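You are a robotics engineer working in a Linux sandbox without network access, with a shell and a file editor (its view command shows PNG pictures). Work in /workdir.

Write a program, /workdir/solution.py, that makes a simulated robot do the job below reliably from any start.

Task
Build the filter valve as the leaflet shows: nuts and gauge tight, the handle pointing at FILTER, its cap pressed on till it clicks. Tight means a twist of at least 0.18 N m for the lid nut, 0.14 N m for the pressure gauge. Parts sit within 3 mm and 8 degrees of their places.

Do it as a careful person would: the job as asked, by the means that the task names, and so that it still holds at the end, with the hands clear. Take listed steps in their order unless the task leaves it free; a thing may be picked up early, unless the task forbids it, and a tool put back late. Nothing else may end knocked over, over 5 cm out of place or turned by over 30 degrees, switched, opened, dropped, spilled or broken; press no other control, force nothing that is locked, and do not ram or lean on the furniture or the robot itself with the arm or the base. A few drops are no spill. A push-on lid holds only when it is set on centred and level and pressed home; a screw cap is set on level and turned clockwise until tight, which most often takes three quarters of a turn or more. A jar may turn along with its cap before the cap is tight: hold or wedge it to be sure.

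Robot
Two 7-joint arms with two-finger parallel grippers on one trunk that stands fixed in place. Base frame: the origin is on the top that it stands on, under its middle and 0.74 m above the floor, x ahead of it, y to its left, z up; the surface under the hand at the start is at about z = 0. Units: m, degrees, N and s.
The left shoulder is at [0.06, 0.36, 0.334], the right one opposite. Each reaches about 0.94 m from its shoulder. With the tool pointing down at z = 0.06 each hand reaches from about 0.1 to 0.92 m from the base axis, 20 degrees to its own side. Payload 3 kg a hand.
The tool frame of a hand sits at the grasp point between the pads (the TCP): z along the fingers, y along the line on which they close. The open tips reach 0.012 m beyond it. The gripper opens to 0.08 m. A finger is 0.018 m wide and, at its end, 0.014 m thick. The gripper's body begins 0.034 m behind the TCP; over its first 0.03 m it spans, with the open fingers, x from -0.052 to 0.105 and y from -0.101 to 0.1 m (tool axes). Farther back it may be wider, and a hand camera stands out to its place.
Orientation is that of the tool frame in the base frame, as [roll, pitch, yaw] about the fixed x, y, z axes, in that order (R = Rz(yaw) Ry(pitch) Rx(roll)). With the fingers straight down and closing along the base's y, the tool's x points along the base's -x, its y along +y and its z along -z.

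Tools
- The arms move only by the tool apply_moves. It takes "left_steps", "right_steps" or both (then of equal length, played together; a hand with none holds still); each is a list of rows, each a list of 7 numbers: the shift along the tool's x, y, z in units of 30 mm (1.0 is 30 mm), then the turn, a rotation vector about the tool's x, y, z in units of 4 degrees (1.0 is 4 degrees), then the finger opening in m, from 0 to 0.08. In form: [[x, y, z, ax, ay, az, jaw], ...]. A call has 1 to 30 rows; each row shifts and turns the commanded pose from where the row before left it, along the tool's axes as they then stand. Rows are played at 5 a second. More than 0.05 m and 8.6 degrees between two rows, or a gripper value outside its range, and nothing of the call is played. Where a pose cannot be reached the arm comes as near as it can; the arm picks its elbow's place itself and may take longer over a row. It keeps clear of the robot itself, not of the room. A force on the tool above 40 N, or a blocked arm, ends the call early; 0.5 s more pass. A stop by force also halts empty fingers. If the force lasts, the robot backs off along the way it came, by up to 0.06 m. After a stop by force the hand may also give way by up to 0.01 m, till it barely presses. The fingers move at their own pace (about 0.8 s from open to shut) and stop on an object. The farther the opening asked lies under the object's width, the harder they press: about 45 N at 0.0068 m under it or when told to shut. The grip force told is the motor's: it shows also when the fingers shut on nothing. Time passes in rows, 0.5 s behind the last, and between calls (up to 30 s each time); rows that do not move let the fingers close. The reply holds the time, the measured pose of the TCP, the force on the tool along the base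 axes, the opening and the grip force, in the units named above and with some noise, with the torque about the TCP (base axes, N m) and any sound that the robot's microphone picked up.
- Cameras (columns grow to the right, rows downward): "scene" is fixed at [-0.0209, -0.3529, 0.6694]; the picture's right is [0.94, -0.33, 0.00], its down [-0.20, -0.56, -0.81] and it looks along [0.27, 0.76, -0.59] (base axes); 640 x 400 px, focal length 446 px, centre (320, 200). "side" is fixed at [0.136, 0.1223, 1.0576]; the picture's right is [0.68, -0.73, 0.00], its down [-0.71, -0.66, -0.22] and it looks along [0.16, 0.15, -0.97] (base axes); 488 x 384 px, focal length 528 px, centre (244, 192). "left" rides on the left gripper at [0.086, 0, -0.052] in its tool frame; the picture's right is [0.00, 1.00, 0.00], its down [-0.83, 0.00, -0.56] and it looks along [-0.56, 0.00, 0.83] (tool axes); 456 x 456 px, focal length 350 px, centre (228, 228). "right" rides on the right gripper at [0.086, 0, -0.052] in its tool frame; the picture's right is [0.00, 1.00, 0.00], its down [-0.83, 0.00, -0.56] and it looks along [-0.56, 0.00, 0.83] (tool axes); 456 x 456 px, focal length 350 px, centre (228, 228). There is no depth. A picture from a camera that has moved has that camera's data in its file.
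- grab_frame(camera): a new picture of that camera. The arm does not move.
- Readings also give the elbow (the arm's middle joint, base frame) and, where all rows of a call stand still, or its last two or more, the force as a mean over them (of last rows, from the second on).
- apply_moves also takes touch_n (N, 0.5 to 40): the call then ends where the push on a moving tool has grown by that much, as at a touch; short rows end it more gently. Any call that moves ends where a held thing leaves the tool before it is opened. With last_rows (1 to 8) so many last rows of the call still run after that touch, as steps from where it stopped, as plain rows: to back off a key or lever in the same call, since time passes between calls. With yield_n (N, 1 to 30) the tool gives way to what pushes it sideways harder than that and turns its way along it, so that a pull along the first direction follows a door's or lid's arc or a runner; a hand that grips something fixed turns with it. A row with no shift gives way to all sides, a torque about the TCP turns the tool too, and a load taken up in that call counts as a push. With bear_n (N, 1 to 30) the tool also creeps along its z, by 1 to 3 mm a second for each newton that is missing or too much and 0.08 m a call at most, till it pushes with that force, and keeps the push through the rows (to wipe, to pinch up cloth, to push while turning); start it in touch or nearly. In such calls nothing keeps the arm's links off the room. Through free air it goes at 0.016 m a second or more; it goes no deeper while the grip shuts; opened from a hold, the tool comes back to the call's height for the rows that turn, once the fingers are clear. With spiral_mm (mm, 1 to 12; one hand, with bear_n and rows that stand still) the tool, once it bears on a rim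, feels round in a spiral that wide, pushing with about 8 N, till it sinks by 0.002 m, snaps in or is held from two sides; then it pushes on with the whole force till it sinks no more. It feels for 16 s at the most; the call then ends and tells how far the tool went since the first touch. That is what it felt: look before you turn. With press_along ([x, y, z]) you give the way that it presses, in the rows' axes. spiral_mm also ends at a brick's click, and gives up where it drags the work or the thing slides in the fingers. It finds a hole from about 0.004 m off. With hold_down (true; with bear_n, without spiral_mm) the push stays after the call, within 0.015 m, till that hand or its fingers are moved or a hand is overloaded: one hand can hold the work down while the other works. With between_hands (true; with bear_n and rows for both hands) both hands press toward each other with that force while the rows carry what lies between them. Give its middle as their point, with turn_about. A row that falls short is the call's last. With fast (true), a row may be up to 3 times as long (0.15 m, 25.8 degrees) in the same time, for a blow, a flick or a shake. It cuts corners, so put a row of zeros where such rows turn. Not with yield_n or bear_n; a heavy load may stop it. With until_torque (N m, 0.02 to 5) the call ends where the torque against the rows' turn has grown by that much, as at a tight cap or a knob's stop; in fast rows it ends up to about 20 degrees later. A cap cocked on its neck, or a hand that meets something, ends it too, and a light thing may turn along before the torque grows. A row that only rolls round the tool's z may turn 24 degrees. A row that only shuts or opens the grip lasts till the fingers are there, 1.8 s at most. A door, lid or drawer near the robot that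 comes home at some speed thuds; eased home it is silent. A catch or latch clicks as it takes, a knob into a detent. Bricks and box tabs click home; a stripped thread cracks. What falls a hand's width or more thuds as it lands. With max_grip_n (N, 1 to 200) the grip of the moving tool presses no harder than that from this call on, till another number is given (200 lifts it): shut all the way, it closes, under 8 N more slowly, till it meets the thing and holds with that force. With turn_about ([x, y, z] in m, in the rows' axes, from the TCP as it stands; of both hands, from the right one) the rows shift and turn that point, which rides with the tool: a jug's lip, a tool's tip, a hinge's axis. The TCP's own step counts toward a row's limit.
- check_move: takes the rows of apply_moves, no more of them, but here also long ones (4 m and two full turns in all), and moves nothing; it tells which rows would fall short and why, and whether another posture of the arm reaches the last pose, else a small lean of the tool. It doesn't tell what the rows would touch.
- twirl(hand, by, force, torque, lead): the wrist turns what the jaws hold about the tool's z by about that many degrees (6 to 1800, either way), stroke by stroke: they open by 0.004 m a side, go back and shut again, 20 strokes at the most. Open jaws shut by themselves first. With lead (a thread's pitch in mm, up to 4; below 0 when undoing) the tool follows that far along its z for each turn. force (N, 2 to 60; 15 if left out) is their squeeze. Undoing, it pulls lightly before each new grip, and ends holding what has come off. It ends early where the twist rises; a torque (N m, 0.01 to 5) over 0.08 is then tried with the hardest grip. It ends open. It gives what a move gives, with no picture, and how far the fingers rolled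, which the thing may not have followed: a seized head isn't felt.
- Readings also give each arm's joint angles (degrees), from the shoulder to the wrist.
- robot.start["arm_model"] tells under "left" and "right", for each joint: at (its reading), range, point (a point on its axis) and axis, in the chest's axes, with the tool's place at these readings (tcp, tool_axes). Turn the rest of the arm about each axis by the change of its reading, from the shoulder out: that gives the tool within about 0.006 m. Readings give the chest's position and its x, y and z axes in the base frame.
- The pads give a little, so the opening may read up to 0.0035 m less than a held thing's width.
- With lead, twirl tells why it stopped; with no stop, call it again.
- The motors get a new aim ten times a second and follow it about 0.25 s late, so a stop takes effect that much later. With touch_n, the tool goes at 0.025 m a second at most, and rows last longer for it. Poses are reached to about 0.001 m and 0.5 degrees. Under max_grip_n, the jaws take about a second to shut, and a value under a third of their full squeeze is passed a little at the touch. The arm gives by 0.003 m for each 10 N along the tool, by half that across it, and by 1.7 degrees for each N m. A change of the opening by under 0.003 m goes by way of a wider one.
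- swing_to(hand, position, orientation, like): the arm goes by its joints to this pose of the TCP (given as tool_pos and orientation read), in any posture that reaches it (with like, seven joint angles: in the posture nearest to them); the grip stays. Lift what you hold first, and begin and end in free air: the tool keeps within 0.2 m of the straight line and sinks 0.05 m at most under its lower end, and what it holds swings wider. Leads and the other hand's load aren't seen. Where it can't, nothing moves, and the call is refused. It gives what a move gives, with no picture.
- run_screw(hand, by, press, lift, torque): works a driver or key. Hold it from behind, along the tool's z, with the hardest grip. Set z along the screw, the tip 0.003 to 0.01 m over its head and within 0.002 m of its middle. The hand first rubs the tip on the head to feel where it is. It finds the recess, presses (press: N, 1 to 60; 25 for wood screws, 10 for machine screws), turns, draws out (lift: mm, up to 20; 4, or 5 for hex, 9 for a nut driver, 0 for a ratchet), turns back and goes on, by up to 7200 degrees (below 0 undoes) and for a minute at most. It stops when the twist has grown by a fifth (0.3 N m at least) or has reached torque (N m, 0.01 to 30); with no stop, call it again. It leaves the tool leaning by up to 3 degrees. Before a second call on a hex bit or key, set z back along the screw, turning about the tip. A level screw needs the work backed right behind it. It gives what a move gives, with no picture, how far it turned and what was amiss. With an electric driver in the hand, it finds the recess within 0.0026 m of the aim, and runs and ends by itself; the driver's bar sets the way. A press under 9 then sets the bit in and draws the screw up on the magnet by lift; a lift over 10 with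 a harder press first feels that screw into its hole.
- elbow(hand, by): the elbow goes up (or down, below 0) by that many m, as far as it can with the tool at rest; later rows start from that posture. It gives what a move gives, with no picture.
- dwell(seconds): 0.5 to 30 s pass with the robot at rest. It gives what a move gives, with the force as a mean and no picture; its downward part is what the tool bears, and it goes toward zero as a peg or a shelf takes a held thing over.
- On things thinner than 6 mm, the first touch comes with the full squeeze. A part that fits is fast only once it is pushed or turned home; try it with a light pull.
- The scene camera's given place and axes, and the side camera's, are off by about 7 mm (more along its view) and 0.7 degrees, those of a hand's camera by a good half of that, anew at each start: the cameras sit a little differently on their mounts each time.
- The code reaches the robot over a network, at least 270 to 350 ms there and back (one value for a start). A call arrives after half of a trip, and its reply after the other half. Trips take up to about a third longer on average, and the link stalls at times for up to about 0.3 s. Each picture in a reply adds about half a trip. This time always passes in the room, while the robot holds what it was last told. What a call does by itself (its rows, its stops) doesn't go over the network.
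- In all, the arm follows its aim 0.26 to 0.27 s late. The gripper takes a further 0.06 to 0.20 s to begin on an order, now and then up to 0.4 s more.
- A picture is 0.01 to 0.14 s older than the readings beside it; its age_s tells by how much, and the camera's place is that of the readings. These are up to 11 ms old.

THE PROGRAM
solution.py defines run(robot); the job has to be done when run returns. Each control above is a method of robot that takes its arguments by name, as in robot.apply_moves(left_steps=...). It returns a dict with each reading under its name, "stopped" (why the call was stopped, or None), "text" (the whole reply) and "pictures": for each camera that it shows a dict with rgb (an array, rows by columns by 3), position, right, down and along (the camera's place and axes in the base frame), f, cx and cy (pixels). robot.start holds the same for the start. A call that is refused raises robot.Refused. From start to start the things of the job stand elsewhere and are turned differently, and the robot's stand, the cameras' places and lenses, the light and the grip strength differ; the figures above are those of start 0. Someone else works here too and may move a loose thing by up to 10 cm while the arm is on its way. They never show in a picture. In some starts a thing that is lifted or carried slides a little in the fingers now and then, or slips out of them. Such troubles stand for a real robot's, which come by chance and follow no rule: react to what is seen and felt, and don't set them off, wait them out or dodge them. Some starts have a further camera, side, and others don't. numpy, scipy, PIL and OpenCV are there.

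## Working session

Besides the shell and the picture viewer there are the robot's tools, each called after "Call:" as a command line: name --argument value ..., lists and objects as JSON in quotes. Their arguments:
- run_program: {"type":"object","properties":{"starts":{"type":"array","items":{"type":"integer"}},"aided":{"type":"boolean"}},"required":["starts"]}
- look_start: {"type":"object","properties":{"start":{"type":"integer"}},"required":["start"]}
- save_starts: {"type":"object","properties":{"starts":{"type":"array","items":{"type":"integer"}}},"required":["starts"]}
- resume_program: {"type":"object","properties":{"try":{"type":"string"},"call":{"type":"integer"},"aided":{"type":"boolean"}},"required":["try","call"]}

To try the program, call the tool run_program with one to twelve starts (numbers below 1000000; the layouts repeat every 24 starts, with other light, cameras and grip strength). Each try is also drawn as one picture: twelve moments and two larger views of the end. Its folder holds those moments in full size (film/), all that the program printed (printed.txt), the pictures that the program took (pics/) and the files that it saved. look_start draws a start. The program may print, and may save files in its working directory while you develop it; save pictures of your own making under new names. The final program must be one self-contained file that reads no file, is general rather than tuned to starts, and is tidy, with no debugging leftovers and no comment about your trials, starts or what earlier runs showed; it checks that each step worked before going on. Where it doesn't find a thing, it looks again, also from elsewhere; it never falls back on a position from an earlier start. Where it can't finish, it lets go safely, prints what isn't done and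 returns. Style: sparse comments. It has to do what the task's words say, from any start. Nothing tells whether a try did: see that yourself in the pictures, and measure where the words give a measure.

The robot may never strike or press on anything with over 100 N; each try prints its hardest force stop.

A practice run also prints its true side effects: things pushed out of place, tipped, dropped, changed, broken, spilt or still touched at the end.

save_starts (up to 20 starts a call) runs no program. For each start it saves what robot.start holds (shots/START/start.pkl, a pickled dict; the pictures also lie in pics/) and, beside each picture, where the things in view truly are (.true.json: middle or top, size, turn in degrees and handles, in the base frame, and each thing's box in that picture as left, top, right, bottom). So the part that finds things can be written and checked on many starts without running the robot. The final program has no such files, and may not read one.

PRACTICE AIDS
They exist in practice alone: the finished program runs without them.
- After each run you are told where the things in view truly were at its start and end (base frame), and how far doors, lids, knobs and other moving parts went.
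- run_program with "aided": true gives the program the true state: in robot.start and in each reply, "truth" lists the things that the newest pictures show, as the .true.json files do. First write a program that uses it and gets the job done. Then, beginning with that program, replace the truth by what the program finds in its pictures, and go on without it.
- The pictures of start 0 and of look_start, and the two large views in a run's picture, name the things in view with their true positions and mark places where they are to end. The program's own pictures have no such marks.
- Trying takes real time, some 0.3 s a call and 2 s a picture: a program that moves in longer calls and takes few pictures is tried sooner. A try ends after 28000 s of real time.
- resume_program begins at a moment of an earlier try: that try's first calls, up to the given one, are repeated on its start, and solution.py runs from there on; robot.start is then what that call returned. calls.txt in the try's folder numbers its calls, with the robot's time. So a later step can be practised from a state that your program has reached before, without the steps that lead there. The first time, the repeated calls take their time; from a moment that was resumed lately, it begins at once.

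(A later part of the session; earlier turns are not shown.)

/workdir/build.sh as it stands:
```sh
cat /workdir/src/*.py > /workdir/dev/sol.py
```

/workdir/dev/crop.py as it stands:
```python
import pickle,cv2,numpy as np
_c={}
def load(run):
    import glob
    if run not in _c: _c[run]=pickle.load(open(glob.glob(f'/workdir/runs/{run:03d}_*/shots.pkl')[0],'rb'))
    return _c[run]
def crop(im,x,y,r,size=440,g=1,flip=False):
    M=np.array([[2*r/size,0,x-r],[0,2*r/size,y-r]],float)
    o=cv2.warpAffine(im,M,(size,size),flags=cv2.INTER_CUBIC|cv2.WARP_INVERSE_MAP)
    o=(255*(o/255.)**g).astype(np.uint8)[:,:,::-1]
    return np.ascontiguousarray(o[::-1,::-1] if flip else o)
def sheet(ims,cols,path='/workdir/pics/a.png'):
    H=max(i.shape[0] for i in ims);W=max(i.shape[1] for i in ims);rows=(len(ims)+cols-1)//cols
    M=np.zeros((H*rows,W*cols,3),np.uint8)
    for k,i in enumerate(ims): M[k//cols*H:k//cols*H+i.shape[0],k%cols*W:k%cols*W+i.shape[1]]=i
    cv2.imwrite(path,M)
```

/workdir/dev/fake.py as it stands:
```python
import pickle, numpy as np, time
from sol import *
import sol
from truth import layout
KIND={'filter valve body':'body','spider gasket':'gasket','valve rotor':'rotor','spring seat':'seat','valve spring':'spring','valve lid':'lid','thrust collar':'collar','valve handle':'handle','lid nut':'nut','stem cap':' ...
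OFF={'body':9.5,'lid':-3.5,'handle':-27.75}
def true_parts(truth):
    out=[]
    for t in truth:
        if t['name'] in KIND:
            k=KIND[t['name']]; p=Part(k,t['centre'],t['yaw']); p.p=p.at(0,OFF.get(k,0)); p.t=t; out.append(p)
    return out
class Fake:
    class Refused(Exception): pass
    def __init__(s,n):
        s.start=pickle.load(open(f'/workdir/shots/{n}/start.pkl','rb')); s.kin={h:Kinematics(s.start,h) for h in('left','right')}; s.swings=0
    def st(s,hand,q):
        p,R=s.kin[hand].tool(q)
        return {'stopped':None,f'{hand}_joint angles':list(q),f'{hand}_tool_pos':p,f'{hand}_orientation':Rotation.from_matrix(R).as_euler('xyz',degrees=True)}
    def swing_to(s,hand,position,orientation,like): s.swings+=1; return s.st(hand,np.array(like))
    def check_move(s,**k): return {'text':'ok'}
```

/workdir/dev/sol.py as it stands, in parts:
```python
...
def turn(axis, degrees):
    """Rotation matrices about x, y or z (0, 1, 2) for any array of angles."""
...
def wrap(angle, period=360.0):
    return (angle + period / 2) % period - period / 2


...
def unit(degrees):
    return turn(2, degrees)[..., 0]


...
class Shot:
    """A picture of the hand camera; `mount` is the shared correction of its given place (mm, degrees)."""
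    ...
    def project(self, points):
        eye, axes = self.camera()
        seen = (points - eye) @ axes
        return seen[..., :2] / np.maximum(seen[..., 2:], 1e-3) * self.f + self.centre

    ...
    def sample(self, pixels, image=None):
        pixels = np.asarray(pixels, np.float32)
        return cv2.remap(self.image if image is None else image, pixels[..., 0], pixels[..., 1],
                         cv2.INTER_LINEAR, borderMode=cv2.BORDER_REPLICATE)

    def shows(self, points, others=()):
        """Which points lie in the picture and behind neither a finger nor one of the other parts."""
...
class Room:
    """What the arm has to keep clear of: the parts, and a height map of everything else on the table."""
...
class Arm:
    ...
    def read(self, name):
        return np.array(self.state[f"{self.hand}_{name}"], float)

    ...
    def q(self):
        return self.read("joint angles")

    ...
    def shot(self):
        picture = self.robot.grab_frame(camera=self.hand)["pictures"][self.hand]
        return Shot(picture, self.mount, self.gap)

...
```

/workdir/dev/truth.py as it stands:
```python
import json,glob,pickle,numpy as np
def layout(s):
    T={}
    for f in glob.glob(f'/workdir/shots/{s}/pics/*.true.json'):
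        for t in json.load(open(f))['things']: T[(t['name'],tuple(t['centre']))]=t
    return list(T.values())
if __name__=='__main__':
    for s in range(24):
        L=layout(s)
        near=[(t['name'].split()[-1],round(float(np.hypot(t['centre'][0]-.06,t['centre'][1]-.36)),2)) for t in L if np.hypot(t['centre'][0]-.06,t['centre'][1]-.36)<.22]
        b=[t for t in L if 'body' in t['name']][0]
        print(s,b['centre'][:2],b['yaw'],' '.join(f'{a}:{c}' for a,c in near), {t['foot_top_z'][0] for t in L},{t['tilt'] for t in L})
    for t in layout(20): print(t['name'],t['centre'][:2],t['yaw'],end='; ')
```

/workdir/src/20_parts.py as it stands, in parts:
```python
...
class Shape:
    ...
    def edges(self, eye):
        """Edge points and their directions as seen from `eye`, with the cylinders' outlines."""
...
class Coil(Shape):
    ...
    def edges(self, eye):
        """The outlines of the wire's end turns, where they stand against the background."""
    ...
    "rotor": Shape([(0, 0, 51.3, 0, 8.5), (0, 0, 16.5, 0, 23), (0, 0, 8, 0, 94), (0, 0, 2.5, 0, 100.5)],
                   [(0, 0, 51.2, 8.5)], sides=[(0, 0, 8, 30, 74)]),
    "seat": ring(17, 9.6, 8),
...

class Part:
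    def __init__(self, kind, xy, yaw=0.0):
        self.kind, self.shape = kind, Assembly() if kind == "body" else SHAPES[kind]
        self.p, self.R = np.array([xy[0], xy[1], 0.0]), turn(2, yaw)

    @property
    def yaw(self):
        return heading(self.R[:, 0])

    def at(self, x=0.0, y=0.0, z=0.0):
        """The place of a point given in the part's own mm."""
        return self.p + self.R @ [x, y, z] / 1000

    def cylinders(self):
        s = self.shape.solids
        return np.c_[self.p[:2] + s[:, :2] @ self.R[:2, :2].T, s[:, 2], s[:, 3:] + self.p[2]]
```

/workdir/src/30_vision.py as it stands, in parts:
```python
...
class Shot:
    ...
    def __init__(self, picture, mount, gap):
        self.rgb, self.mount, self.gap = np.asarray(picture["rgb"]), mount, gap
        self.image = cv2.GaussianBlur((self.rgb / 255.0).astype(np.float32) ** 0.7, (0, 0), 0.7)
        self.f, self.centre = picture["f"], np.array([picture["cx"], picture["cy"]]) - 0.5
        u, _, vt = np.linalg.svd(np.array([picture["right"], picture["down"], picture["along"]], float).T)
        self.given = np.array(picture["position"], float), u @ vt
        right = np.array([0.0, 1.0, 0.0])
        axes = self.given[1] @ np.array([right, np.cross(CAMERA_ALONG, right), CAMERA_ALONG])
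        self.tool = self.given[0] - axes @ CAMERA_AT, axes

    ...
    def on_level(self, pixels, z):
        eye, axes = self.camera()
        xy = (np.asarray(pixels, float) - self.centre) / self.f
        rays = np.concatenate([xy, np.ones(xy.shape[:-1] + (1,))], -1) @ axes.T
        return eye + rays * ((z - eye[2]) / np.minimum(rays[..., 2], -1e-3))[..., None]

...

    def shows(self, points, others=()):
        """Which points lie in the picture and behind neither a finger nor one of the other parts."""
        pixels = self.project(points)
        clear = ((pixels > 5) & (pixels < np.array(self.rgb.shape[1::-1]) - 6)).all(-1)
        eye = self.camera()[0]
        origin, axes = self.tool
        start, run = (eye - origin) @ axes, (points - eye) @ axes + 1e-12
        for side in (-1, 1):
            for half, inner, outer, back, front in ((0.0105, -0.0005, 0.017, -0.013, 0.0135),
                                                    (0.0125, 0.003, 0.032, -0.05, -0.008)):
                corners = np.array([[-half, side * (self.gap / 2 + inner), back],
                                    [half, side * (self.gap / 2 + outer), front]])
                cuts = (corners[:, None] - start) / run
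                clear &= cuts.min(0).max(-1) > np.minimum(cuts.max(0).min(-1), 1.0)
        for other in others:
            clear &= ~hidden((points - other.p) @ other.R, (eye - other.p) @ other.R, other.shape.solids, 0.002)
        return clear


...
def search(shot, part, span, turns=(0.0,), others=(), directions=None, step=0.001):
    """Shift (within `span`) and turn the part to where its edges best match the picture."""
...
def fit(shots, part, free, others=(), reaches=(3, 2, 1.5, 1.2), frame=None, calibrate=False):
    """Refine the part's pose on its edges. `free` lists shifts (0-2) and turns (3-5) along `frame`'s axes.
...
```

View /workdir/pics/a.png

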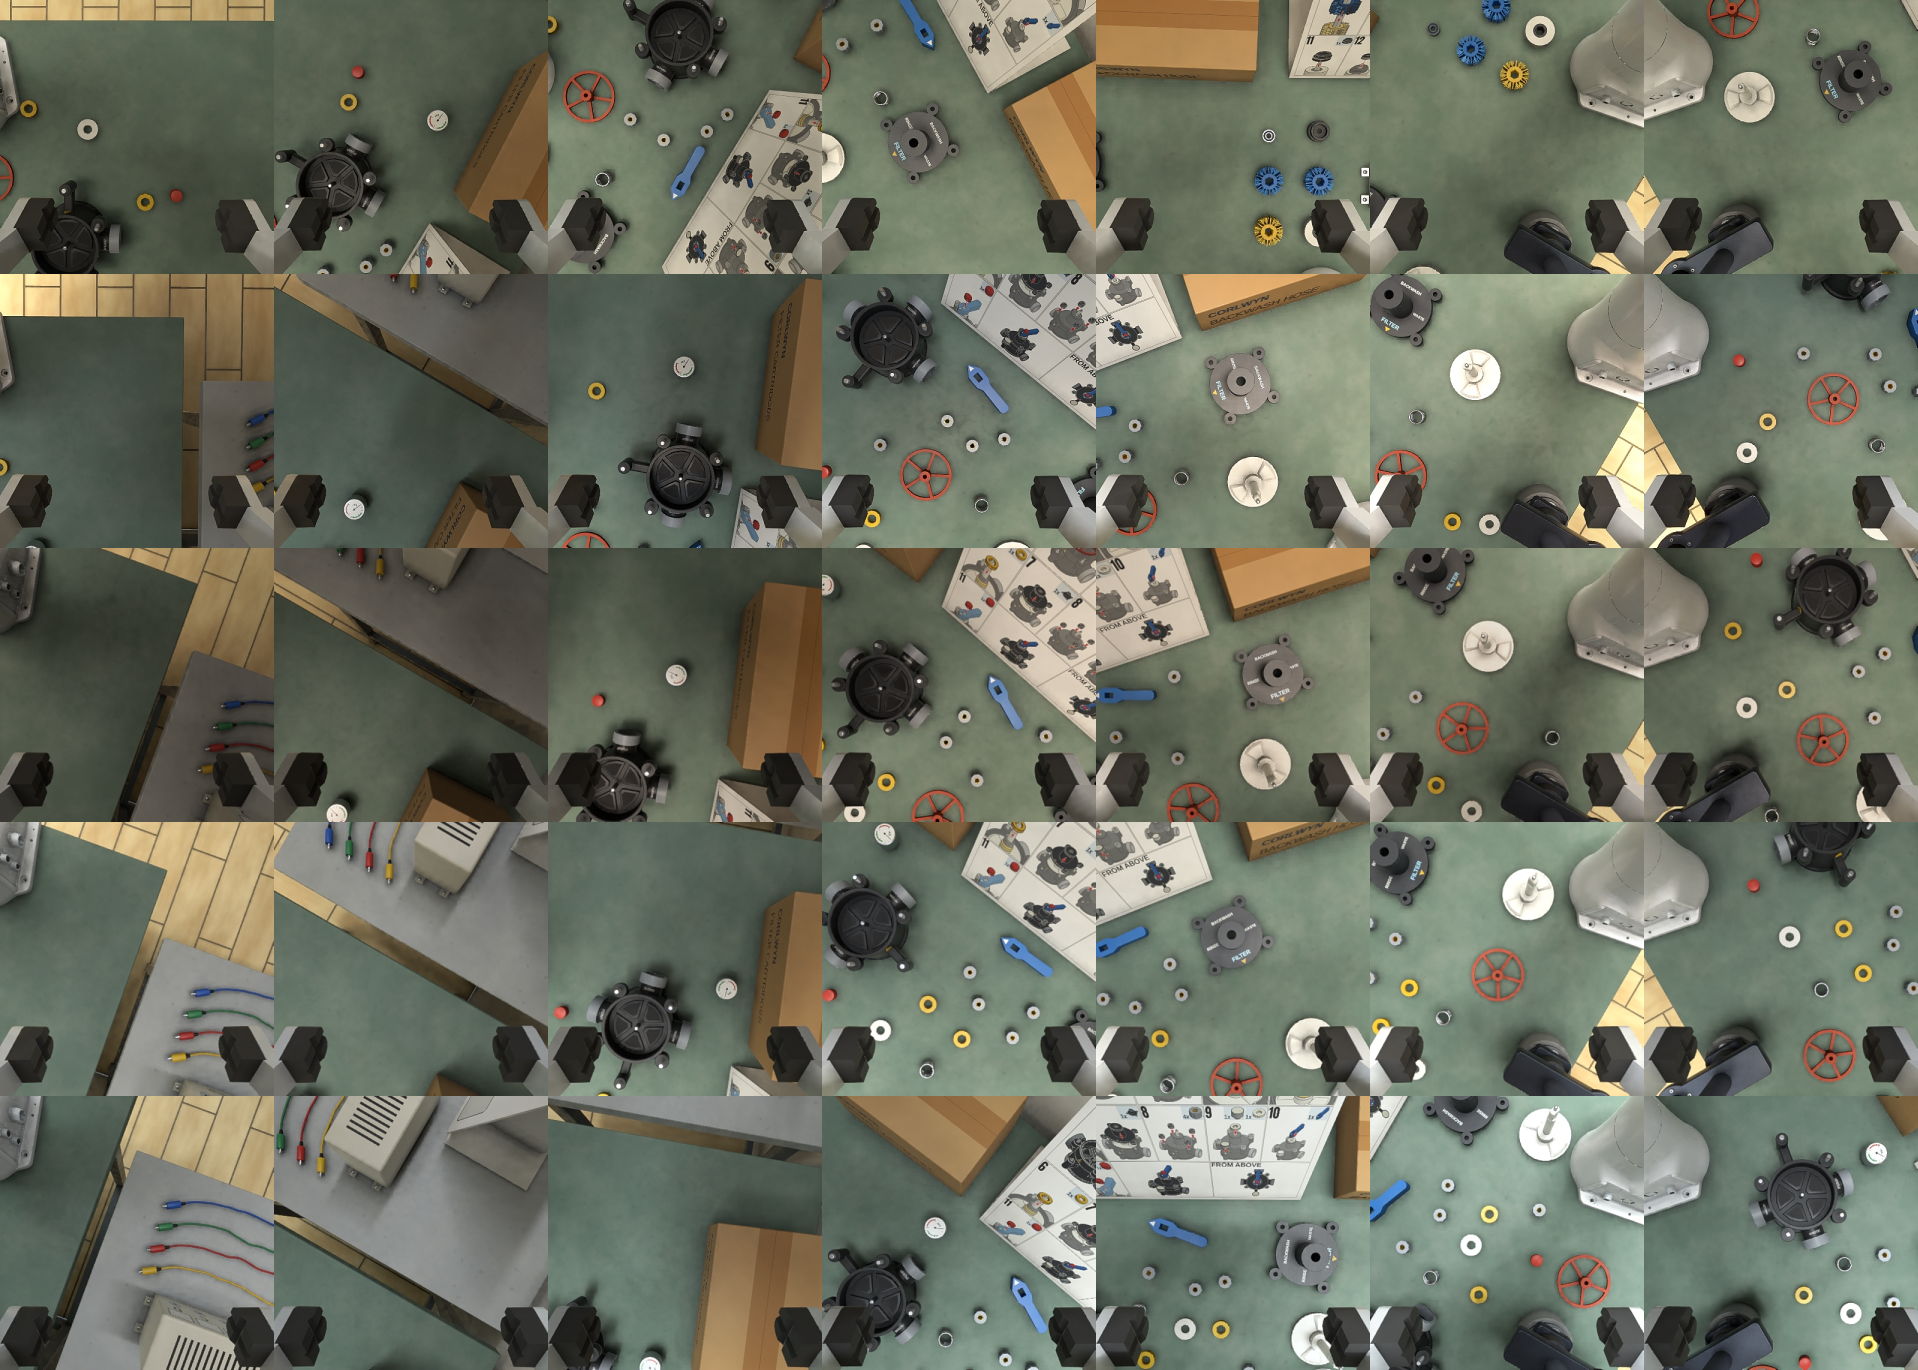

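```bash
cd /workdir/dev; cat > sv.py <<'E'
import pickle,glob,numpy as np,cv2,sys
from fake import *
from crop import sheet
def data(d):
    S=pickle.load(open(f'/workdir/runs/{d}/shots.pkl','rb')); n=int(d.split('start')[1])%24
    T={}
    for p in S[:7]:
        for t in true_parts(p['truth']): T[(t.kind,*t.p.round(2))]=t
    return [Shot(p,np.zeros(6),p['gap']) for p in S],list(T.values())
E
cat > t14.py <<'E'
from sv import *
PR={'seat':(13,8),'cap':(5,11.5),'gasket':(50,5),'collar':(15,8),'gauge':(9,30),'rotor':(38,8),'nut':(9.5,16),'spring':(13,18),'lid':(40,14),'body':(35,44),'handle':(12,18)}
for d in sorted(glob.glob('/workdir/runs/021_*')):
    d=d.split('/')[-1]; S,T=data(d); out={}
    ms=[]
    for s in S[:7]:
        log=np.log(cv2.GaussianBlur(s.rgb.astype(np.float32),(0,0),.8)+6)
        F=np.dstack([log[...,1]-(log[...,0]+log[...,2])/2,log[...,0]-log[...,2],log.mean(2)])
        seed=(F[...,0]>.08)&(abs(F[...,1])<.45); ms.append(np.percentile(F[seed],[5,50,95],axis=0))
        for t in T:
            r,z=PR[t.kind]; pts=t.p+np.array([0,0,z/1000])+r/1000*unit(np.arange(0,360,15)); bg=t.p+(t.shape.radius+.02)*unit(np.arange(0,360,15))
            if s.shows(pts).all():
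                v=np.median(s.sample(s.project(pts)[None],F)[0],0); b=np.median(s.sample(s.project(bg)[None],F)[0],0); v[2]-=b[2]; out.setdefault(t.kind,[]).append(v)
    ms=np.array(ms); print(d,'mat g',ms[:,:,0].mean(0).round(2),ms[:,1,0].round(2),'w',ms[:,:,1].mean(0).round(2),ms[:,1,1].round(2))
    print('   ',' '.join(f"{k}:{np.array(v).min(0).round(2).tolist()}..{np.array(v).max(0).round(2).tolist()}" for k,v in sorted({k:np.array(v,float) for k,v in out.items()}.items())).replace(', ',','))
E
python t14.py
```

```text
021_start1 mat g [0.13 0.14 0.16] [0.15 0.14 0.14 0.14 0.14 0.15 0.15] w [0.07 0.09 0.12] [0.09 0.09 0.09 0.1  0.1  0.1  0.1 ]
    body:[0.02,0.1,-0.84]..[0.02,0.1,-0.84] cap:[-0.36,0.88,-0.15]..[-0.29,1.21,0.04] collar:[0.04,0.16,0.71]..[0.04,0.16,0.71] gasket:[-0.03,0.49,-0.13]..[-0.03,0.49,-0.13] gauge:[0.03,0.15,0.79]..[0.03,0.15,0.79] handle:[0.01,-0.87,-0.07]..[0.07,-0.6,-0.01] lid:[0.01,0.07,-0.4]..[0.02,0.09,-0.15] nut:[0.03,0.05,0.01]..[0.13,0.07,0.48] rotor:[0.03,0.16,0.63]..[0.03,0.16,0.63] seat:[0.26,0.87,-0.16]..[0.42,1.29,0.29] spring:[0.07,0.08,-0.11]..[0.12,0.1,-0.03]
021_start12 mat g [0.11 0.12 0.14] [0.12 0.12 0.12 0.12 0.12 0.12 0.12] w [0.08 0.1  0.14] [0.09 0.09 0.1  0.1  0.12 0.12 0.1 ]
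    body:[-0.0,0.12,-1.05]..[-0.0,0.12,-0.9] cap:[-0.41,1.0,-0.26]..[-0.33,1.37,-0.01] collar:[0.01,0.14,0.66]..[0.02,0.17,0.66] gasket:[-0.14,0.79,-0.22]..[-0.13,0.81,-0.16] gauge:[0.01,0.13,0.84]..[0.01,0.13,0.84] handle:[0.0,-0.89,-0.03]..[0.05,-0.52,0.11] lid:[-0.0,0.14,-0.0]..[-0.0,0.14,-0.0] nut:[0.01,0.06,0.16]..[0.03,0.1,0.47] rotor:[0.02,0.12,0.61]..[0.02,0.17,0.63] seat:[0.15,0.62,0.05]..[0.42,1.35,0.35] spring:[0.09,0.1,-0.0]..[0.09,0.1,-0.0]
021_start20 mat g [0.11 0.13 0.14] [0.12 0.12 0.12 0.13 0.13 0.13 0.13] w [-0.03 -0.    0.17] [-0.01 -0.01 -0.01 -0.    0.01  0.   -0.01]
    body:[-0.0,-0.02,-0.83]..[0.0,0.02,-0.71] cap:[-0.37,0.93,-0.08]..[-0.35,0.94,-0.05] collar:[0.01,0.04,0.65]..[0.01,0.04,0.65] gasket:[-0.21,0.84,-0.11]..[-0.19,0.93,-0.11] gauge:[0.02,0.07,0.75]..[0.02,0.07,0.8] handle:[0.03,-0.8,0.11]..[0.03,-0.8,0.11] lid:[-0.0,-0.02,-0.45]..[0.0,-0.01,-0.14] nut:[0.01,-0.04,0.3]..[0.01,-0.01,0.47] rotor:[0.01,0.02,0.61]..[0.01,0.02,0.61] seat:[0.26,0.82,0.08]..[0.47,1.26,0.31] spring:[0.02,-0.02,0.19]..[0.02,-0.01,0.34]
021_start23 mat g [0.1  0.12 0.14] [0.12 0.12 0.12 0.13 0.13 0.12 0.13] w [-0.08 -0.05  0.09] [-0.03 -0.06 -0.06 -0.06 -0.05 -0.06 -0.06]
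    body:[-0.0,-0.05,-0.65]..[-0.0,-0.05,-0.65] cap:[-0.33,0.75,-0.02]..[-0.3,0.85,0.05] collar:[0.0,-0.0,0.44]..[0.02,0.02,0.56] gauge:[0.0,-0.01,0.67]..[0.01,-0.01,0.8] handle:[-0.01,-0.79,0.06]..[0.02,-0.59,0.23] lid:[0.01,-0.05,-0.09]..[0.01,-0.05,-0.09] nut:[0.01,-0.09,-0.35]..[0.06,-0.06,0.4] rotor:[0.0,-0.0,0.41]..[0.0,-0.0,0.41] seat:[0.2,0.51,-0.13]..[0.33,0.95,0.27] spring:[0.03,-0.05,-0.51]..[0.06,-0.04,-0.02]
021_start6 mat g [0.1  0.12 0.14] [0.12 0.12 0.12 0.12 0.12 0.12 0.12] w [-0.01  0.04  0.1 ] [ 0.01  0.   -0.    0.03  0.1   0.1   0.04]
    body:[-0.0,0.04,-0.78]..[-0.0,0.09,-0.68] cap:[-0.33,0.92,-0.03]..[-0.33,0.92,-0.03] collar:[0.02,0.11,0.62]..[0.02,0.13,0.72] gasket:[-0.14,0.6,-0.15]..[-0.11,0.72,-0.1] gauge:[0.01,0.01,0.78]..[0.02,0.08,0.88] handle:[-0.04,-0.53,0.15]..[-0.04,-0.53,0.15] lid:[-0.0,0.06,-0.41]..[0.0,0.12,0.08] nut:[0.0,-0.01,0.2]..[0.04,0.05,0.49] rotor:[0.01,0.02,0.57]..[0.02,0.15,0.63] seat:[0.15,0.61,-0.06]..[0.37,1.11,0.43] spring:[0.06,0.05,-0.19]..[0.11,0.07,-0.04]
021_start8 mat g [0.11 0.13 0.14] [0.13 0.13 0.13 0.13 0.13 0.12 0.12] w [0.11 0.16 0.19] [0.11 0.09 0.13 0.17 0.2  0.21 0.18]
    body:[0.01,0.14,-0.79]..[0.01,0.15,-0.54] cap:[-0.36,1.05,-0.17]..[-0.34,1.2,-0.06] collar:[0.03,0.21,0.56]..[0.03,0.21,0.56] gasket:[-0.06,0.58,-0.11]..[-0.06,0.58,-0.11] gauge:[0.02,0.15,0.79]..[0.02,0.15,0.79] handle:[0.01,-0.7,-0.02]..[0.01,-0.7,-0.02] lid:[0.0,0.16,-0.35]..[0.01,0.17,-0.1] nut:[0.01,0.08,-0.04]..[0.12,0.14,0.49] rotor:[0.0,0.0,0.47]..[0.0,0.0,0.47] seat:[0.22,0.86,0.07]..[0.47,1.43,0.38] spring:[0.05,0.11,-0.08]..[0.06,0.12,0.02]
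```

```bash
cd /workdir/dev; cat mfit.py | head -50; cat > t15.py <<'E'
from sv import *
from crop import load
def ortho(s,t,z,half,size=450):
    a=np.linspace(-half,half,size); X,Y=np.meshgrid(a,-a); P=t.p+np.dstack([X,Y,np.full_like(X,z)])@t.R.T/1000
    im=cv2.remap(s.rgb,*s.project(P).astype(np.float32).transpose(2,0,1),cv2.INTER_CUBIC)
    return np.ascontiguousarray(im[:,:,::-1])
if __name__=='__main__':
    ims=[]
    for run,c in((4,[1.13,-1.76,-6.49,.23,-.45,.45]),(6,[.36,1.89,2.62,.17,.07,.26])):
        for p in load(run):
            if 'rotor' in p['tag']:
                s=Shot(p,np.array(c),.08); t=[t for t in true_parts(layout(0 if run==4 else 14)) if t.kind=='rotor'][0]
                ims+= [(255*(ortho(s,t,8.5,60)/255.)**2.2).astype(np.uint8),(255*(ortho(s,t,94,20)/255.)**2.2).astype(np.uint8)]
    for d in('021_start1','021_start20'):
        S,T=data(d); t=[t for t in T if t.kind=='rotor'][0]
        for s in S[:7]:
            if s.shows(t.p+.05*unit(np.arange(0,360,30))).all(): ims.append((255*(ortho(s,t,8.5,60)/255.)**2.2).astype(np.uint8))
    sheet(ims[:12],4)
E
python t15.py
```

```text
from t4 import *
import sol
np.set_printoptions(precision=2,suppress=True,linewidth=160)
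def mfit(kind,build,x0,views,r=60,free=(0,1),steps=None):
    """views: (shot, p, yaw)"""
    x=np.array(x0,float); parts=[]
    for sh,p,yaw in views:
        q=Part(kind,p,yaw); q.p=np.array(p,float); q.shape=build(*x); search(sh,q,.003,step=.0005); parts.append(q)
    n=len(x); F=len(free)
    for reach in (4,3,3,2,2,1.5,1.5,1.2):
        rows=[];rhs=[];W=[]
        for k,((sh,_,_),q) in enumerate(zip(views,parts)):
            q.shape=build(*x); eye=(sh.camera()[0]-q.p)@q.R
            pts,tan=q.shape.edges(eye); keep=~hidden(pts,eye,q.shape.opaque,-.0007)&sh.shows(q.p+pts@q.R.T)
            _,px,nr=visible_edges(sh,q); off,st=find_edges(sh,px,nr,reach)
            Jm=np.zeros((len(px),n+F*len(views)))
            for i in range(n):
                y=x.copy(); y[i]+=1e-4; p2=build(*y).edges(eye)[0]
                if len(p2)==len(pts): Jm[:,i]=((sh.project(q.p+p2[keep]@q.R.T)-px)*nr).sum(1)/1e-4
            for j,f in enumerate(free):
                d=np.zeros(6); d[f]=1e-3
                Jm[:,n+F*k+j]=((sh.project(q.p+d[:3]/1e3+pts[keep]@(from_rotvec(d[3:])@q.R).T)-px)*nr).sum(1)/1e-3
            rows.append(Jm); rhs.append(off); W.append(np.clip((st-.012)/.035,0,1))
        Jm=np.vstack(rows); b=np.concatenate(rhs); W=np.concatenate(W); mv=np.zeros(Jm.shape[1])
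        for _ in range(5):
            w=W/(1+((b-Jm@mv)/(reach/3))**2); mv=np.linalg.solve(Jm.T@(w[:,None]*Jm)+.3*np.eye(len(mv)),Jm.T@(w*b))
        x+=mv[:n]
        for k,q in enumerate(parts):
            d=np.zeros(6); d[list(free)]=mv[n+F*k:n+F*k+F]; q.p=q.p+d[:3]/1e3; q.R=from_rotvec(d[3:])@q.R
    print(kind,x)
    ims=[]
    for (sh,p,yaw),q in zip(views,parts):
        q.shape=build(*x); ql=fit([sh],q,free); print('   ',(q.p-p)*1e3,round(wrap(q.yaw-yaw),1),round(ql,2)); ims.append(over(sh,[q],r,size=390))
    return ims
```

View /workdir/pics/a.png

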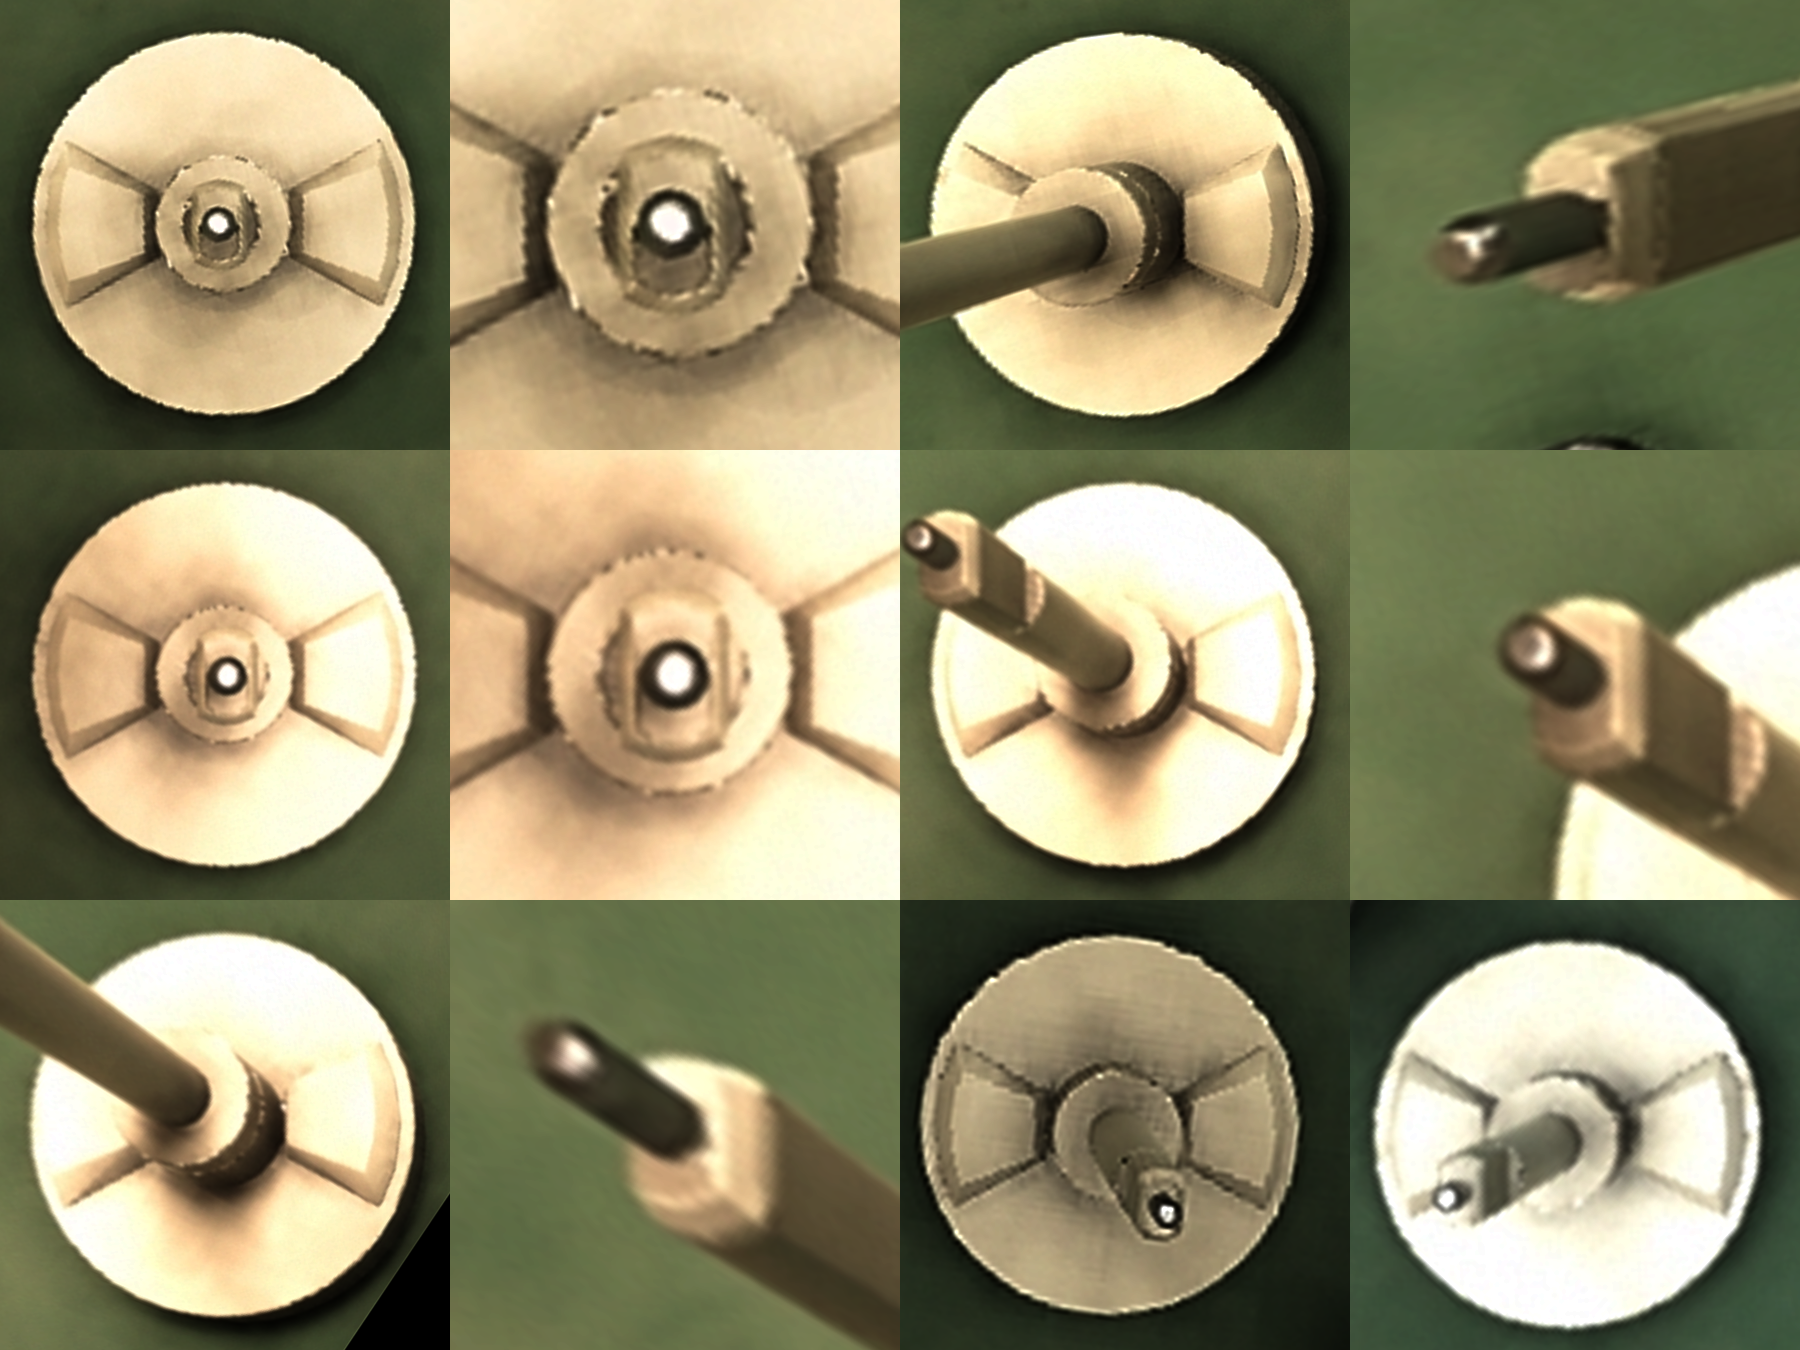

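```bash
cd /workdir; python - <<'E'
s=open('src/20_parts.py').read()
s=s.replace('''                   [(0, 0, 51.2, 8.5)], sides=[(0, 0, 8, 30, 74)]),''','''                   [(0, 0, 51.2, 8.5), (0, 0, 16.4, 23)],
                   [(17.5 * x, 9 * y, 43 * x, 22 * y, 8.5) for x in (-1, 1) for y in (-1, 1)], [(0, 0, 8, 30, 74)]),''')
s=s.replace('''class Part:
''','''# The turn after which a part looks the same again; the round ones are left out.
PERIODS = {"body": 360, "gasket": 72, "rotor": 180, "spring": 360, "lid": 360, "handle": 360}


class Part:
''')
open('src/20_parts.py','w').write(s)
E
cat > src/35_find.py <<'E'
# ---------------------------------------------------------------- finding things

COUNTS = {"body": 1, "lid": 1, "rotor": 1, "gasket": 1, "handle": 1, "gauge": 1, "collar": 1, "seat": 2, "cap": 1,
          "nut": 4, "spring": 1}

# Rings round a part's axis (radii and height in mm) and the colour that each has from above.
LOOKS = {
    "body": [("dark", 0, 58, 55), ("mat", 115, 125, 55)],
    "lid": [("dark", 0, 58, 14), ("mat", 66, 76, 14)],
    "rotor": [("white", 18, 48, 8), ("mat", 56, 66, 8)],
    "gasket": [("red", 48.5, 52, 5), ("mat", 58, 66, 5)],
    "handle": [("blue", 10.5, 13.5, 18), ("dull", 0, 4, 18), ("mat", 22, 32, 18)],
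    "gauge": [("white", 0, 8, 30), ("white", 8, 17, 30), ("mat", 27, 35, 30)],
    "collar": [("white", 11, 19, 8), ("dull", 0, 5, 8), ("mat", 25, 31, 8)],
    "seat": [("yellow", 11, 15.5, 8), ("dull", 0, 5, 8), ("mat", 21, 27, 8)],
    "cap": [("red", 0, 10, 11), ("mat", 17, 24, 11)],
    "nut": [("grey", 7.5, 10.5, 16), ("brass", 0, 5.5, 16), ("mat", 18, 25, 16)],
    "spring": [("other", 10, 15, 12), ("dull", 0, 8, 12), ("mat", 21, 27, 12)],
}


def ramp(value, zero, one):
    return np.clip((value - zero) / (one - zero), 0, 1)


def colours(shot):
    """How much each pixel is of each colour, judged against the mat round it."""
    log = np.log(cv2.GaussianBlur(shot.rgb.astype(np.float32), (0, 0), 0.7) + 6)
    green, warm, light = log[..., 1] - (log[..., 0] + log[..., 2]) / 2, log[..., 0] - log[..., 2], log.mean(2)
    sure = (green > 0.07) & (abs(warm - 0.05) < 0.3)
    if sure.sum() > 2000:
        green, warm = green - np.median(green[sure]) + 0.125, warm - np.median(warm[sure])
    plain = ramp(abs(warm), 0.3, 0.17)
    mat, grey = plain * ramp(green, 0.055, 0.095), plain * ramp(green, 0.095, 0.055)
    light -= ndimage.uniform_filter(light * mat, 101) / (ndimage.uniform_filter(mat, 101) + 1e-4)
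    found = {"white": plain * ramp(green, 0.12, 0.08) * ramp(light, 0.15, 0.35), "dark": grey * ramp(light, 0.4, 0.2),
             "red": ramp(warm, 0.25, 0.45) * ramp(green, 0.05, -0.04), "blue": ramp(warm, -0.25, -0.45),
             "yellow": ramp(warm, 0.3, 0.5) * ramp(green, 0.04, 0.11), "brass": ramp(warm, 0.05, 0.25),
             "mat": mat * ramp(light, 0.45, 0.3), "grey": ramp(green, 0.11, 0.06) * ramp(light, -0.3, 0.0) * plain}
    found["dull"] = np.maximum(plain * ramp(light, 0.4, 0.2), ramp(light, -0.2, -0.5))
    found["other"] = plain * np.maximum(grey, ramp(abs(light), 0.15, 0.4))
    return found


def likely_places(shot, kind, maps, step=0.002):
    """Places where the picture has the part's colours, with a score from 0 to 1."""
    ticks = np.arange(-0.3, 0.3, step)
    plane = np.stack(np.meshgrid(ticks, ticks, [0.0]), -1)[:, :, 0] + shot.on_level(shot.centre, 0.0)
    score = 1.0
    for colour, inner, outer, z in LOOKS[kind]:
        pixels = shot.project(plane + [0, 0, z / 1000])
        seen = shot.sample(pixels, shot.open_view())
        reach = np.arange(-outer // 2, outer // 2 + 2) * step * 1000
        radius = np.hypot(*np.meshgrid(reach[abs(reach) <= outer], reach[abs(reach) <= outer]))
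        band = ((radius >= inner) & (radius <= outer)).astype(np.float32)
        share, part = (cv2.filter2D(m, -1, band / band.sum()) for m in (seen, seen * shot.sample(pixels, maps[colour])))
        score = score * part / np.maximum(share, 0.6 if colour == "mat" else 0.9)
    peaks = (score > 0.2) & (score == ndimage.maximum_filter(score, 15))
    return sorted(zip(score[peaks], plane[peaks]), key=lambda peak: -peak[0])


def sightings(shot, kinds):
    """Parts that a picture from above seems to show, each with a score from its colours and its edges."""
    maps, found = colours(shot), []
    for kind in kinds:
        for score, place in likely_places(shot, kind, maps)[:COUNTS[kind] + 2]:
            part = Part(kind, place)
            if kind in PERIODS:
                span = 0.014 if kind in ("body", "lid") else 0.004
                search(shot, part, span, np.arange(0, PERIODS[kind], 30 if kind == "spring" else 6), step=0.002)
            quality = fit([shot], part, part.freedom)
            found.append((score * quality, part, score, quality))
    return found
E
python - <<'E'
s=open('/workdir/src/20_parts.py').read()
s=s.replace('''        self.p, self.R = np.array([xy[0], xy[1], 0.0]), turn(2, yaw)
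''','''        self.p, self.R = np.array([xy[0], xy[1], 0.0]), turn(2, yaw)
        self.freedom = [0, 1, 5] if kind in PERIODS else [0, 1]
''')
open('/workdir/src/20_parts.py','w').write(s)
s=open('/workdir/src/30_vision.py').read()
s=s.replace('''    def shows(self, points, others=()):''','''    def open_view(self):
        """A picture that is 1 where the table can be seen past the fingers."""
        if self.unblocked is None:
            pixels = np.stack(np.meshgrid(*map(np.arange, self.rgb.shape[1::-1])), -1)
            clear = self.shows(self.on_level(pixels.reshape(-1, 2), 0.0))
            self.unblocked = clear.reshape(pixels.shape[:2]).astype(np.float32)
        return self.unblocked

    def shows(self, points, others=()):''')
s=s.replace('''        self.rgb, self.mount, self.gap = np.asarray(picture["rgb"]), mount, gap
''','''        self.rgb, self.mount, self.gap, self.unblocked = np.asarray(picture["rgb"]), mount, gap, None
''')
open('/workdir/src/30_vision.py','w').write(s)
E
sh build.sh; cd dev; cat > t16.py <<'E'
from sv import *
import time
good={};bad={};miss=[]
for d in sorted(sum((glob.glob('/workdir/runs/'+a) for a in sys.argv[1:]),[])):
    d=d.split('/')[-1]; S,T=data(d); t0=time.time(); best={id(t):[] for t in T}
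    for k,s in enumerate(S[:7]):
        for sc,p,a,b in sightings(s,COUNTS):
            t=min((t for t in T if t.kind==p.kind),key=lambda t:np.linalg.norm(t.p-p.p),default=None)
            if t and np.linalg.norm(t.p-p.p)<.012: best[id(t)].append((sc,a,b,abs(wrap(p.yaw-t.yaw,PERIODS[p.kind])) if p.kind in PERIODS else 0))
            else:
                o=min(T,key=lambda t:np.linalg.norm(t.p-p.p))
                bad.setdefault(p.kind,[]).append((sc,a,b,d[9:],k,o.kind if np.linalg.norm(o.p-p.p)<o.shape.radius+.01 else str(p.p[:2].round(2))))
    for t in T: good.setdefault(t.kind,[]).append((*max(best[id(t)],default=(0,0,0,0)),d[9:],len(best[id(t)])))
    print(d,len(T),'%.1fs'%(time.time()-t0))
f=lambda v:'('+' '.join('%.2f'%x if isinstance(x,(float,np.floating)) else str(x) for x in v)+')'
for k in COUNTS:
    print(k,'GOOD',*map(f,sorted(good[k])[:3]),'yaw',round(max(g[3] for g in good[k]),1),'\n     BAD',*map(f,sorted(bad.get(k,[]),reverse=True)[:4]))
E
python t16.py '021_*'
```

```text
021_start1 15 14.5s
021_start12 15 13.7s
021_start20 15 13.8s
021_start23 15 12.3s
021_start6 15 12.9s
021_start8 15 13.2s
body GOOD (0.41 0.99 0.42 1.39 8 1) (0.60 1.00 0.60 0.80 23 4) (0.72 0.98 0.73 0.17 6 2) yaw 1.4 
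     BAD (0.37 0.93 0.39 6 5 lid) (0.31 0.76 0.41 8 1 body) (0.30 0.91 0.32 20 5 lid) (0.24 0.76 0.31 20 6 body)
lid GOOD (0.51 0.76 0.67 164.64 1 2) (0.52 0.78 0.66 0.01 8 2) (0.53 0.74 0.72 0.19 23 1) yaw 164.6 
     BAD (0.19 0.56 0.33 23 5 lid) (0.18 0.77 0.24 12 6 [-0.02 -0.02]) (0.18 0.80 0.23 1 5 [-0.01  0.02]) (0.18 0.56 0.32 8 2 lid)
rotor GOOD (0.58 0.89 0.66 54.13 23 2) (0.78 0.95 0.81 0.53 8 2) (0.86 0.97 0.89 1.31 6 2) yaw 54.1 
     BAD (0.21 0.61 0.35 23 0 [0.05 0.4 ]) (0.16 0.52 0.32 20 0 [0.05 0.4 ]) (0.14 0.48 0.30 1 1 [0.56 0.55]) (0.13 0.43 0.32 12 2 [0.57 0.21])
gasket GOOD (0.85 0.92 0.93 0.26 23 1) (0.88 1.00 0.88 0.17 1 3) (0.89 0.98 0.91 0.41 8 3) yaw 0.4 
     BAD (0.11 0.29 0.40 20 6 gasket) (0.09 0.28 0.31 20 4 gasket) (0.09 0.26 0.33 23 5 gasket) (0.09 0.30 0.29 12 5 gasket)
handle GOOD (0.64 0.70 0.91 0.02 8 2) (0.65 0.67 0.97 0.13 20 2) (0.67 0.70 0.95 0.55 6 1) yaw 0.6 
     BAD (0.18 0.41 0.42 8 5 [ 0.36 -0.25]) (0.17 0.46 0.37 1 5 [ 0.3  -0.33]) (0.16 0.38 0.43 1 4 [ 0.3  -0.25]) (0.16 0.35 0.45 1 4 [ 0.31 -0.36])
gauge GOOD (0.66 0.97 0.68 0 23 3) (0.66 0.84 0.79 0 1 1) (0.69 0.91 0.75 0 20 2) yaw 0 
     BAD (0.26 0.38 0.68 20 6 collar) (0.22 0.59 0.37 20 4 rotor) (0.22 0.57 0.38 23 4 rotor) (0.20 0.63 0.32 1 3 rotor)
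collar GOOD (0.74 0.82 0.91 0 8 1) (0.80 1.00 0.80 0 6 2) (0.87 1.00 0.87 0 1 1) yaw 0 
     BAD (0.10 0.27 0.36 23 2 gauge) (0.09 0.25 0.38 8 5 [ 0.25 -0.36]) (0.09 0.24 0.39 8 1 spring) (0.09 0.28 0.33 12 4 rotor)
seat GOOD (0.79 0.99 0.79 0 12 1) (0.80 0.86 0.92 0 1 1) (0.82 1.00 0.82 0 8 3) yaw 0 
     BAD (0.10 0.45 0.22 12 1 [0.53 0.58]) (0.09 0.31 0.30 23 1 [0.48 0.62]) (0.09 0.34 0.25 23 4 [ 0.48 -0.4 ]) (0.09 0.26 0.33 1 4 [ 0.22 -0.23])
cap GOOD (0.91 1.00 0.91 0 1 2) (0.97 1.00 0.97 0 8 3) (0.98 1.00 0.98 0 6 1) yaw 0 
     BAD (0.43 0.57 0.76 23 5 gasket) (0.41 0.57 0.72 12 6 gasket) (0.36 0.57 0.63 6 6 gasket) (0.35 0.57 0.62 12 5 gasket)
nut GOOD (0.65 0.88 0.74 0 8 2) (0.66 0.89 0.74 0 23 1) (0.67 0.92 0.73 0 8 2) yaw 0 
     BAD (0.15 0.30 0.49 6 4 lid) (0.13 0.31 0.42 12 4 lid) (0.11 0.30 0.37 8 3 lid) (0.10 0.27 0.38 1 1 gauge)
spring GOOD (0.75 0.99 0.76 42.20 12 1) (0.87 0.98 0.89 29.06 20 4) (0.93 0.98 0.95 10.18 1 3) yaw 44.6 
     BAD (0.72 0.84 0.85 1 4 [ 0.41 -0.35]) (0.68 0.96 0.71 8 4 [ 0.46 -0.35]) (0.61 0.79 0.77 23 5 body) (0.53 0.68 0.77 1 1 body)
```

```bash
cd /workdir; python - <<'E'
s=open('src/35_find.py').read()
i=s.index('def sightings')
s=s[:i]+'''def settle(shot, part, span, others=()):
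    """Match a part of any turn near its supposed place; returns the quality of the fit."""
    if part.kind != "handle":
        search(shot, part, span, others=others, step=max(0.001, span / 30))
        fit([shot], part, [0, 1], others)
    if part.kind in PERIODS:
        turns = np.arange(0, PERIODS[part.kind], 30 if part.kind == "spring" else 2.5)
        search(shot, part, 0.003 if part.kind == "handle" else 0.0015, turns, others, step=0.0015)
    return fit([shot], part, part.freedom, others)


def sightings(shot, kinds):
    """Parts that a picture from above seems to show, each with a score from its colours and its edges."""
    maps, found = colours(shot), []
    for kind in kinds:
        for score, place in likely_places(shot, kind, maps)[:COUNTS[kind] + 2]:
            part = Part(kind, place)
            part.score = score * settle(shot, part, 0.014 if kind in ("body", "lid") else 0.003)
            found.append(part)
    return found


def choose(candidates, wanted, body=None):
    """The best candidates of each kind that do not overlap; those far from the body count for less."""
    def merit(part):
        return part.score / (1 + (np.linalg.norm(part.p - body.p) / 0.7) ** 8) if body else part.score

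    chosen = [body] if body else []
    for part in sorted(candidates, key=merit, reverse=True):
        free = all(np.linalg.norm(part.p - c.p) > 0.9 * (part.shape.solids[0, 2] + c.shape.solids[0, 2]) for c in chosen)
        if body:
            posts = body.cylinders()
            free &= (np.linalg.norm(posts[:, :2] - part.p[:2], axis=1) > posts[:, 2] + 0.003).all()
        if free and merit(part) > 0.25 and sum(c.kind == part.kind for c in chosen) < wanted[part.kind]:
            chosen.append(part)
    return chosen


def obstacle_heights(shots, parts, grid, cell):
    """Heights of whatever else stands on the table: the leaflet slopes away, the rest is taken as upright."""
    mat, card = np.zeros((2, *grid.shape[:2]))
    for shot in shots:
        maps, pixels = colours(shot), shot.project(grid)
        seen = shot.sample(pixels, shot.open_view())
        mat = np.maximum(mat, seen * shot.sample(pixels, cv2.blur(maps["mat"], (5, 5))))
        card = np.maximum(card, seen * shot.sample(pixels, cv2.blur(maps["yellow"], (5, 5))))
    free = (mat > 0.5) | (grid[..., 0] < 0.2)
    for x, y, r, _, top in np.vstack([part.cylinders() for part in parts]):
        free |= np.hypot(grid[..., 0] - x, grid[..., 1] - y) < r + 0.006 + 0.2 * top
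    taken = ndimage.binary_opening(~free, np.ones((2, 2)))
    along = grid[..., 0] - np.maximum.accumulate(np.where(taken, -1.0, grid[..., 0]), axis=0)
    inward = ndimage.distance_transform_edt(taken) * cell
    bulk = ndimage.maximum_filter(inward, 13)
    carton = ndimage.binary_dilation(ndimage.binary_opening(card > 0.5, np.ones((5, 5))), iterations=3)
    upright = np.where(carton, 0.125, np.where(bulk < 0.04, 1.5 * bulk + 0.01, 0))
    return np.where(taken, np.clip(np.maximum(1.4 * along, upright), 0, 0.27), 0)
'''
open('src/35_find.py','w').write(s)
s=open('src/20_parts.py').read()
s=s.replace('''        self.freedom = [0, 1, 5] if kind in PERIODS else [0, 1]
''','''        self.freedom, self.score = [0, 1, 5] if kind in PERIODS else [0, 1], 0.0
''')
open('src/20_parts.py','w').write(s)
E
sh build.sh; cd dev; cat > t17.py <<'E'
from sv import *
import time
room=Room(); ims=[]
for d in sorted(sum((glob.glob('/workdir/runs/'+a) for a in sys.argv[1:]),[])):
    d=d.split('/')[-1]; S,T=data(d); t0=time.time(); S=S[:7]
    seen=[p for s in S for p in sightings(s,COUNTS)]
    body=[p for p in choose(seen,COUNTS) if p.kind=='body'][0]; P=choose(seen,COUNTS,body); out=[]
    for t in T:
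        p=min((p for p in P if p.kind==t.kind),key=lambda p:np.linalg.norm(t.p-p.p),default=None)
        e=np.linalg.norm(t.p-p.p)*1000 if p else 999; y=abs(wrap(p.yaw-t.yaw,PERIODS[p.kind])) if p and p.kind in PERIODS and p.kind!='spring' else 0
        if e>9 or y>3 or p.score<.55: out.append('%s %.0fmm %.0fdeg s%.2f'%(t.kind,e,y,p.score if p else 0))
    print(d,len(T),len(P),'%.0fs'%(time.time()-t0),*out,sep=' | ')
    H=obstacle_heights(S,P,room.grid,room.CELL)
    im=cv2.applyColorMap((H/.27*255).astype(np.uint8),cv2.COLORMAP_JET); im[H==0]=255
    im=cv2.resize(im,None,fx=3,fy=3,interpolation=cv2.INTER_NEAREST); px=lambda x,y:(int((y-room.LOW[1])/room.CELL*3+1),int((x-room.LOW[0])/room.CELL*3+1))
    for p in P:
        for c in p.cylinders(): cv2.circle(im,px(*c[:2]),int(c[2]/room.CELL*3),(0,0,0),1)
    tr={}
    for p in pickle.load(open(f'/workdir/runs/{d}/shots.pkl','rb')):
        for t in p['truth']:
            if t['name'] not in KIND: tr[t['name']]=t
    for t in tr.values():
        c=np.array(t['centre'])+np.array([[-1,-1,0],[1,-1,0],[1,1,0],[-1,1,0]])*t['size']/2@turn(2,t['yaw']).T
        cv2.polylines(im,[np.array([px(*q[:2]) for q in c])],True,(255,0,255),1)
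    ims.append(np.ascontiguousarray(im[::-1,::-1]))
sheet(ims,3)
E
python t17.py '021_*'
```

```text
021_start1 | 15 | 15 | 12s
021_start12 | 15 | 15 | 11s
021_start20 | 15 | 15 | 11s
021_start23 | 15 | 15 | 10s | body 7mm 85deg s0.39 | rotor 2mm 52deg s0.59 | lid 4mm 0deg s0.53
021_start6 | 15 | 15 | 11s
021_start8 | 15 | 15 | 12s | body 6mm 0deg s0.42 | lid 6mm 0deg s0.52
```

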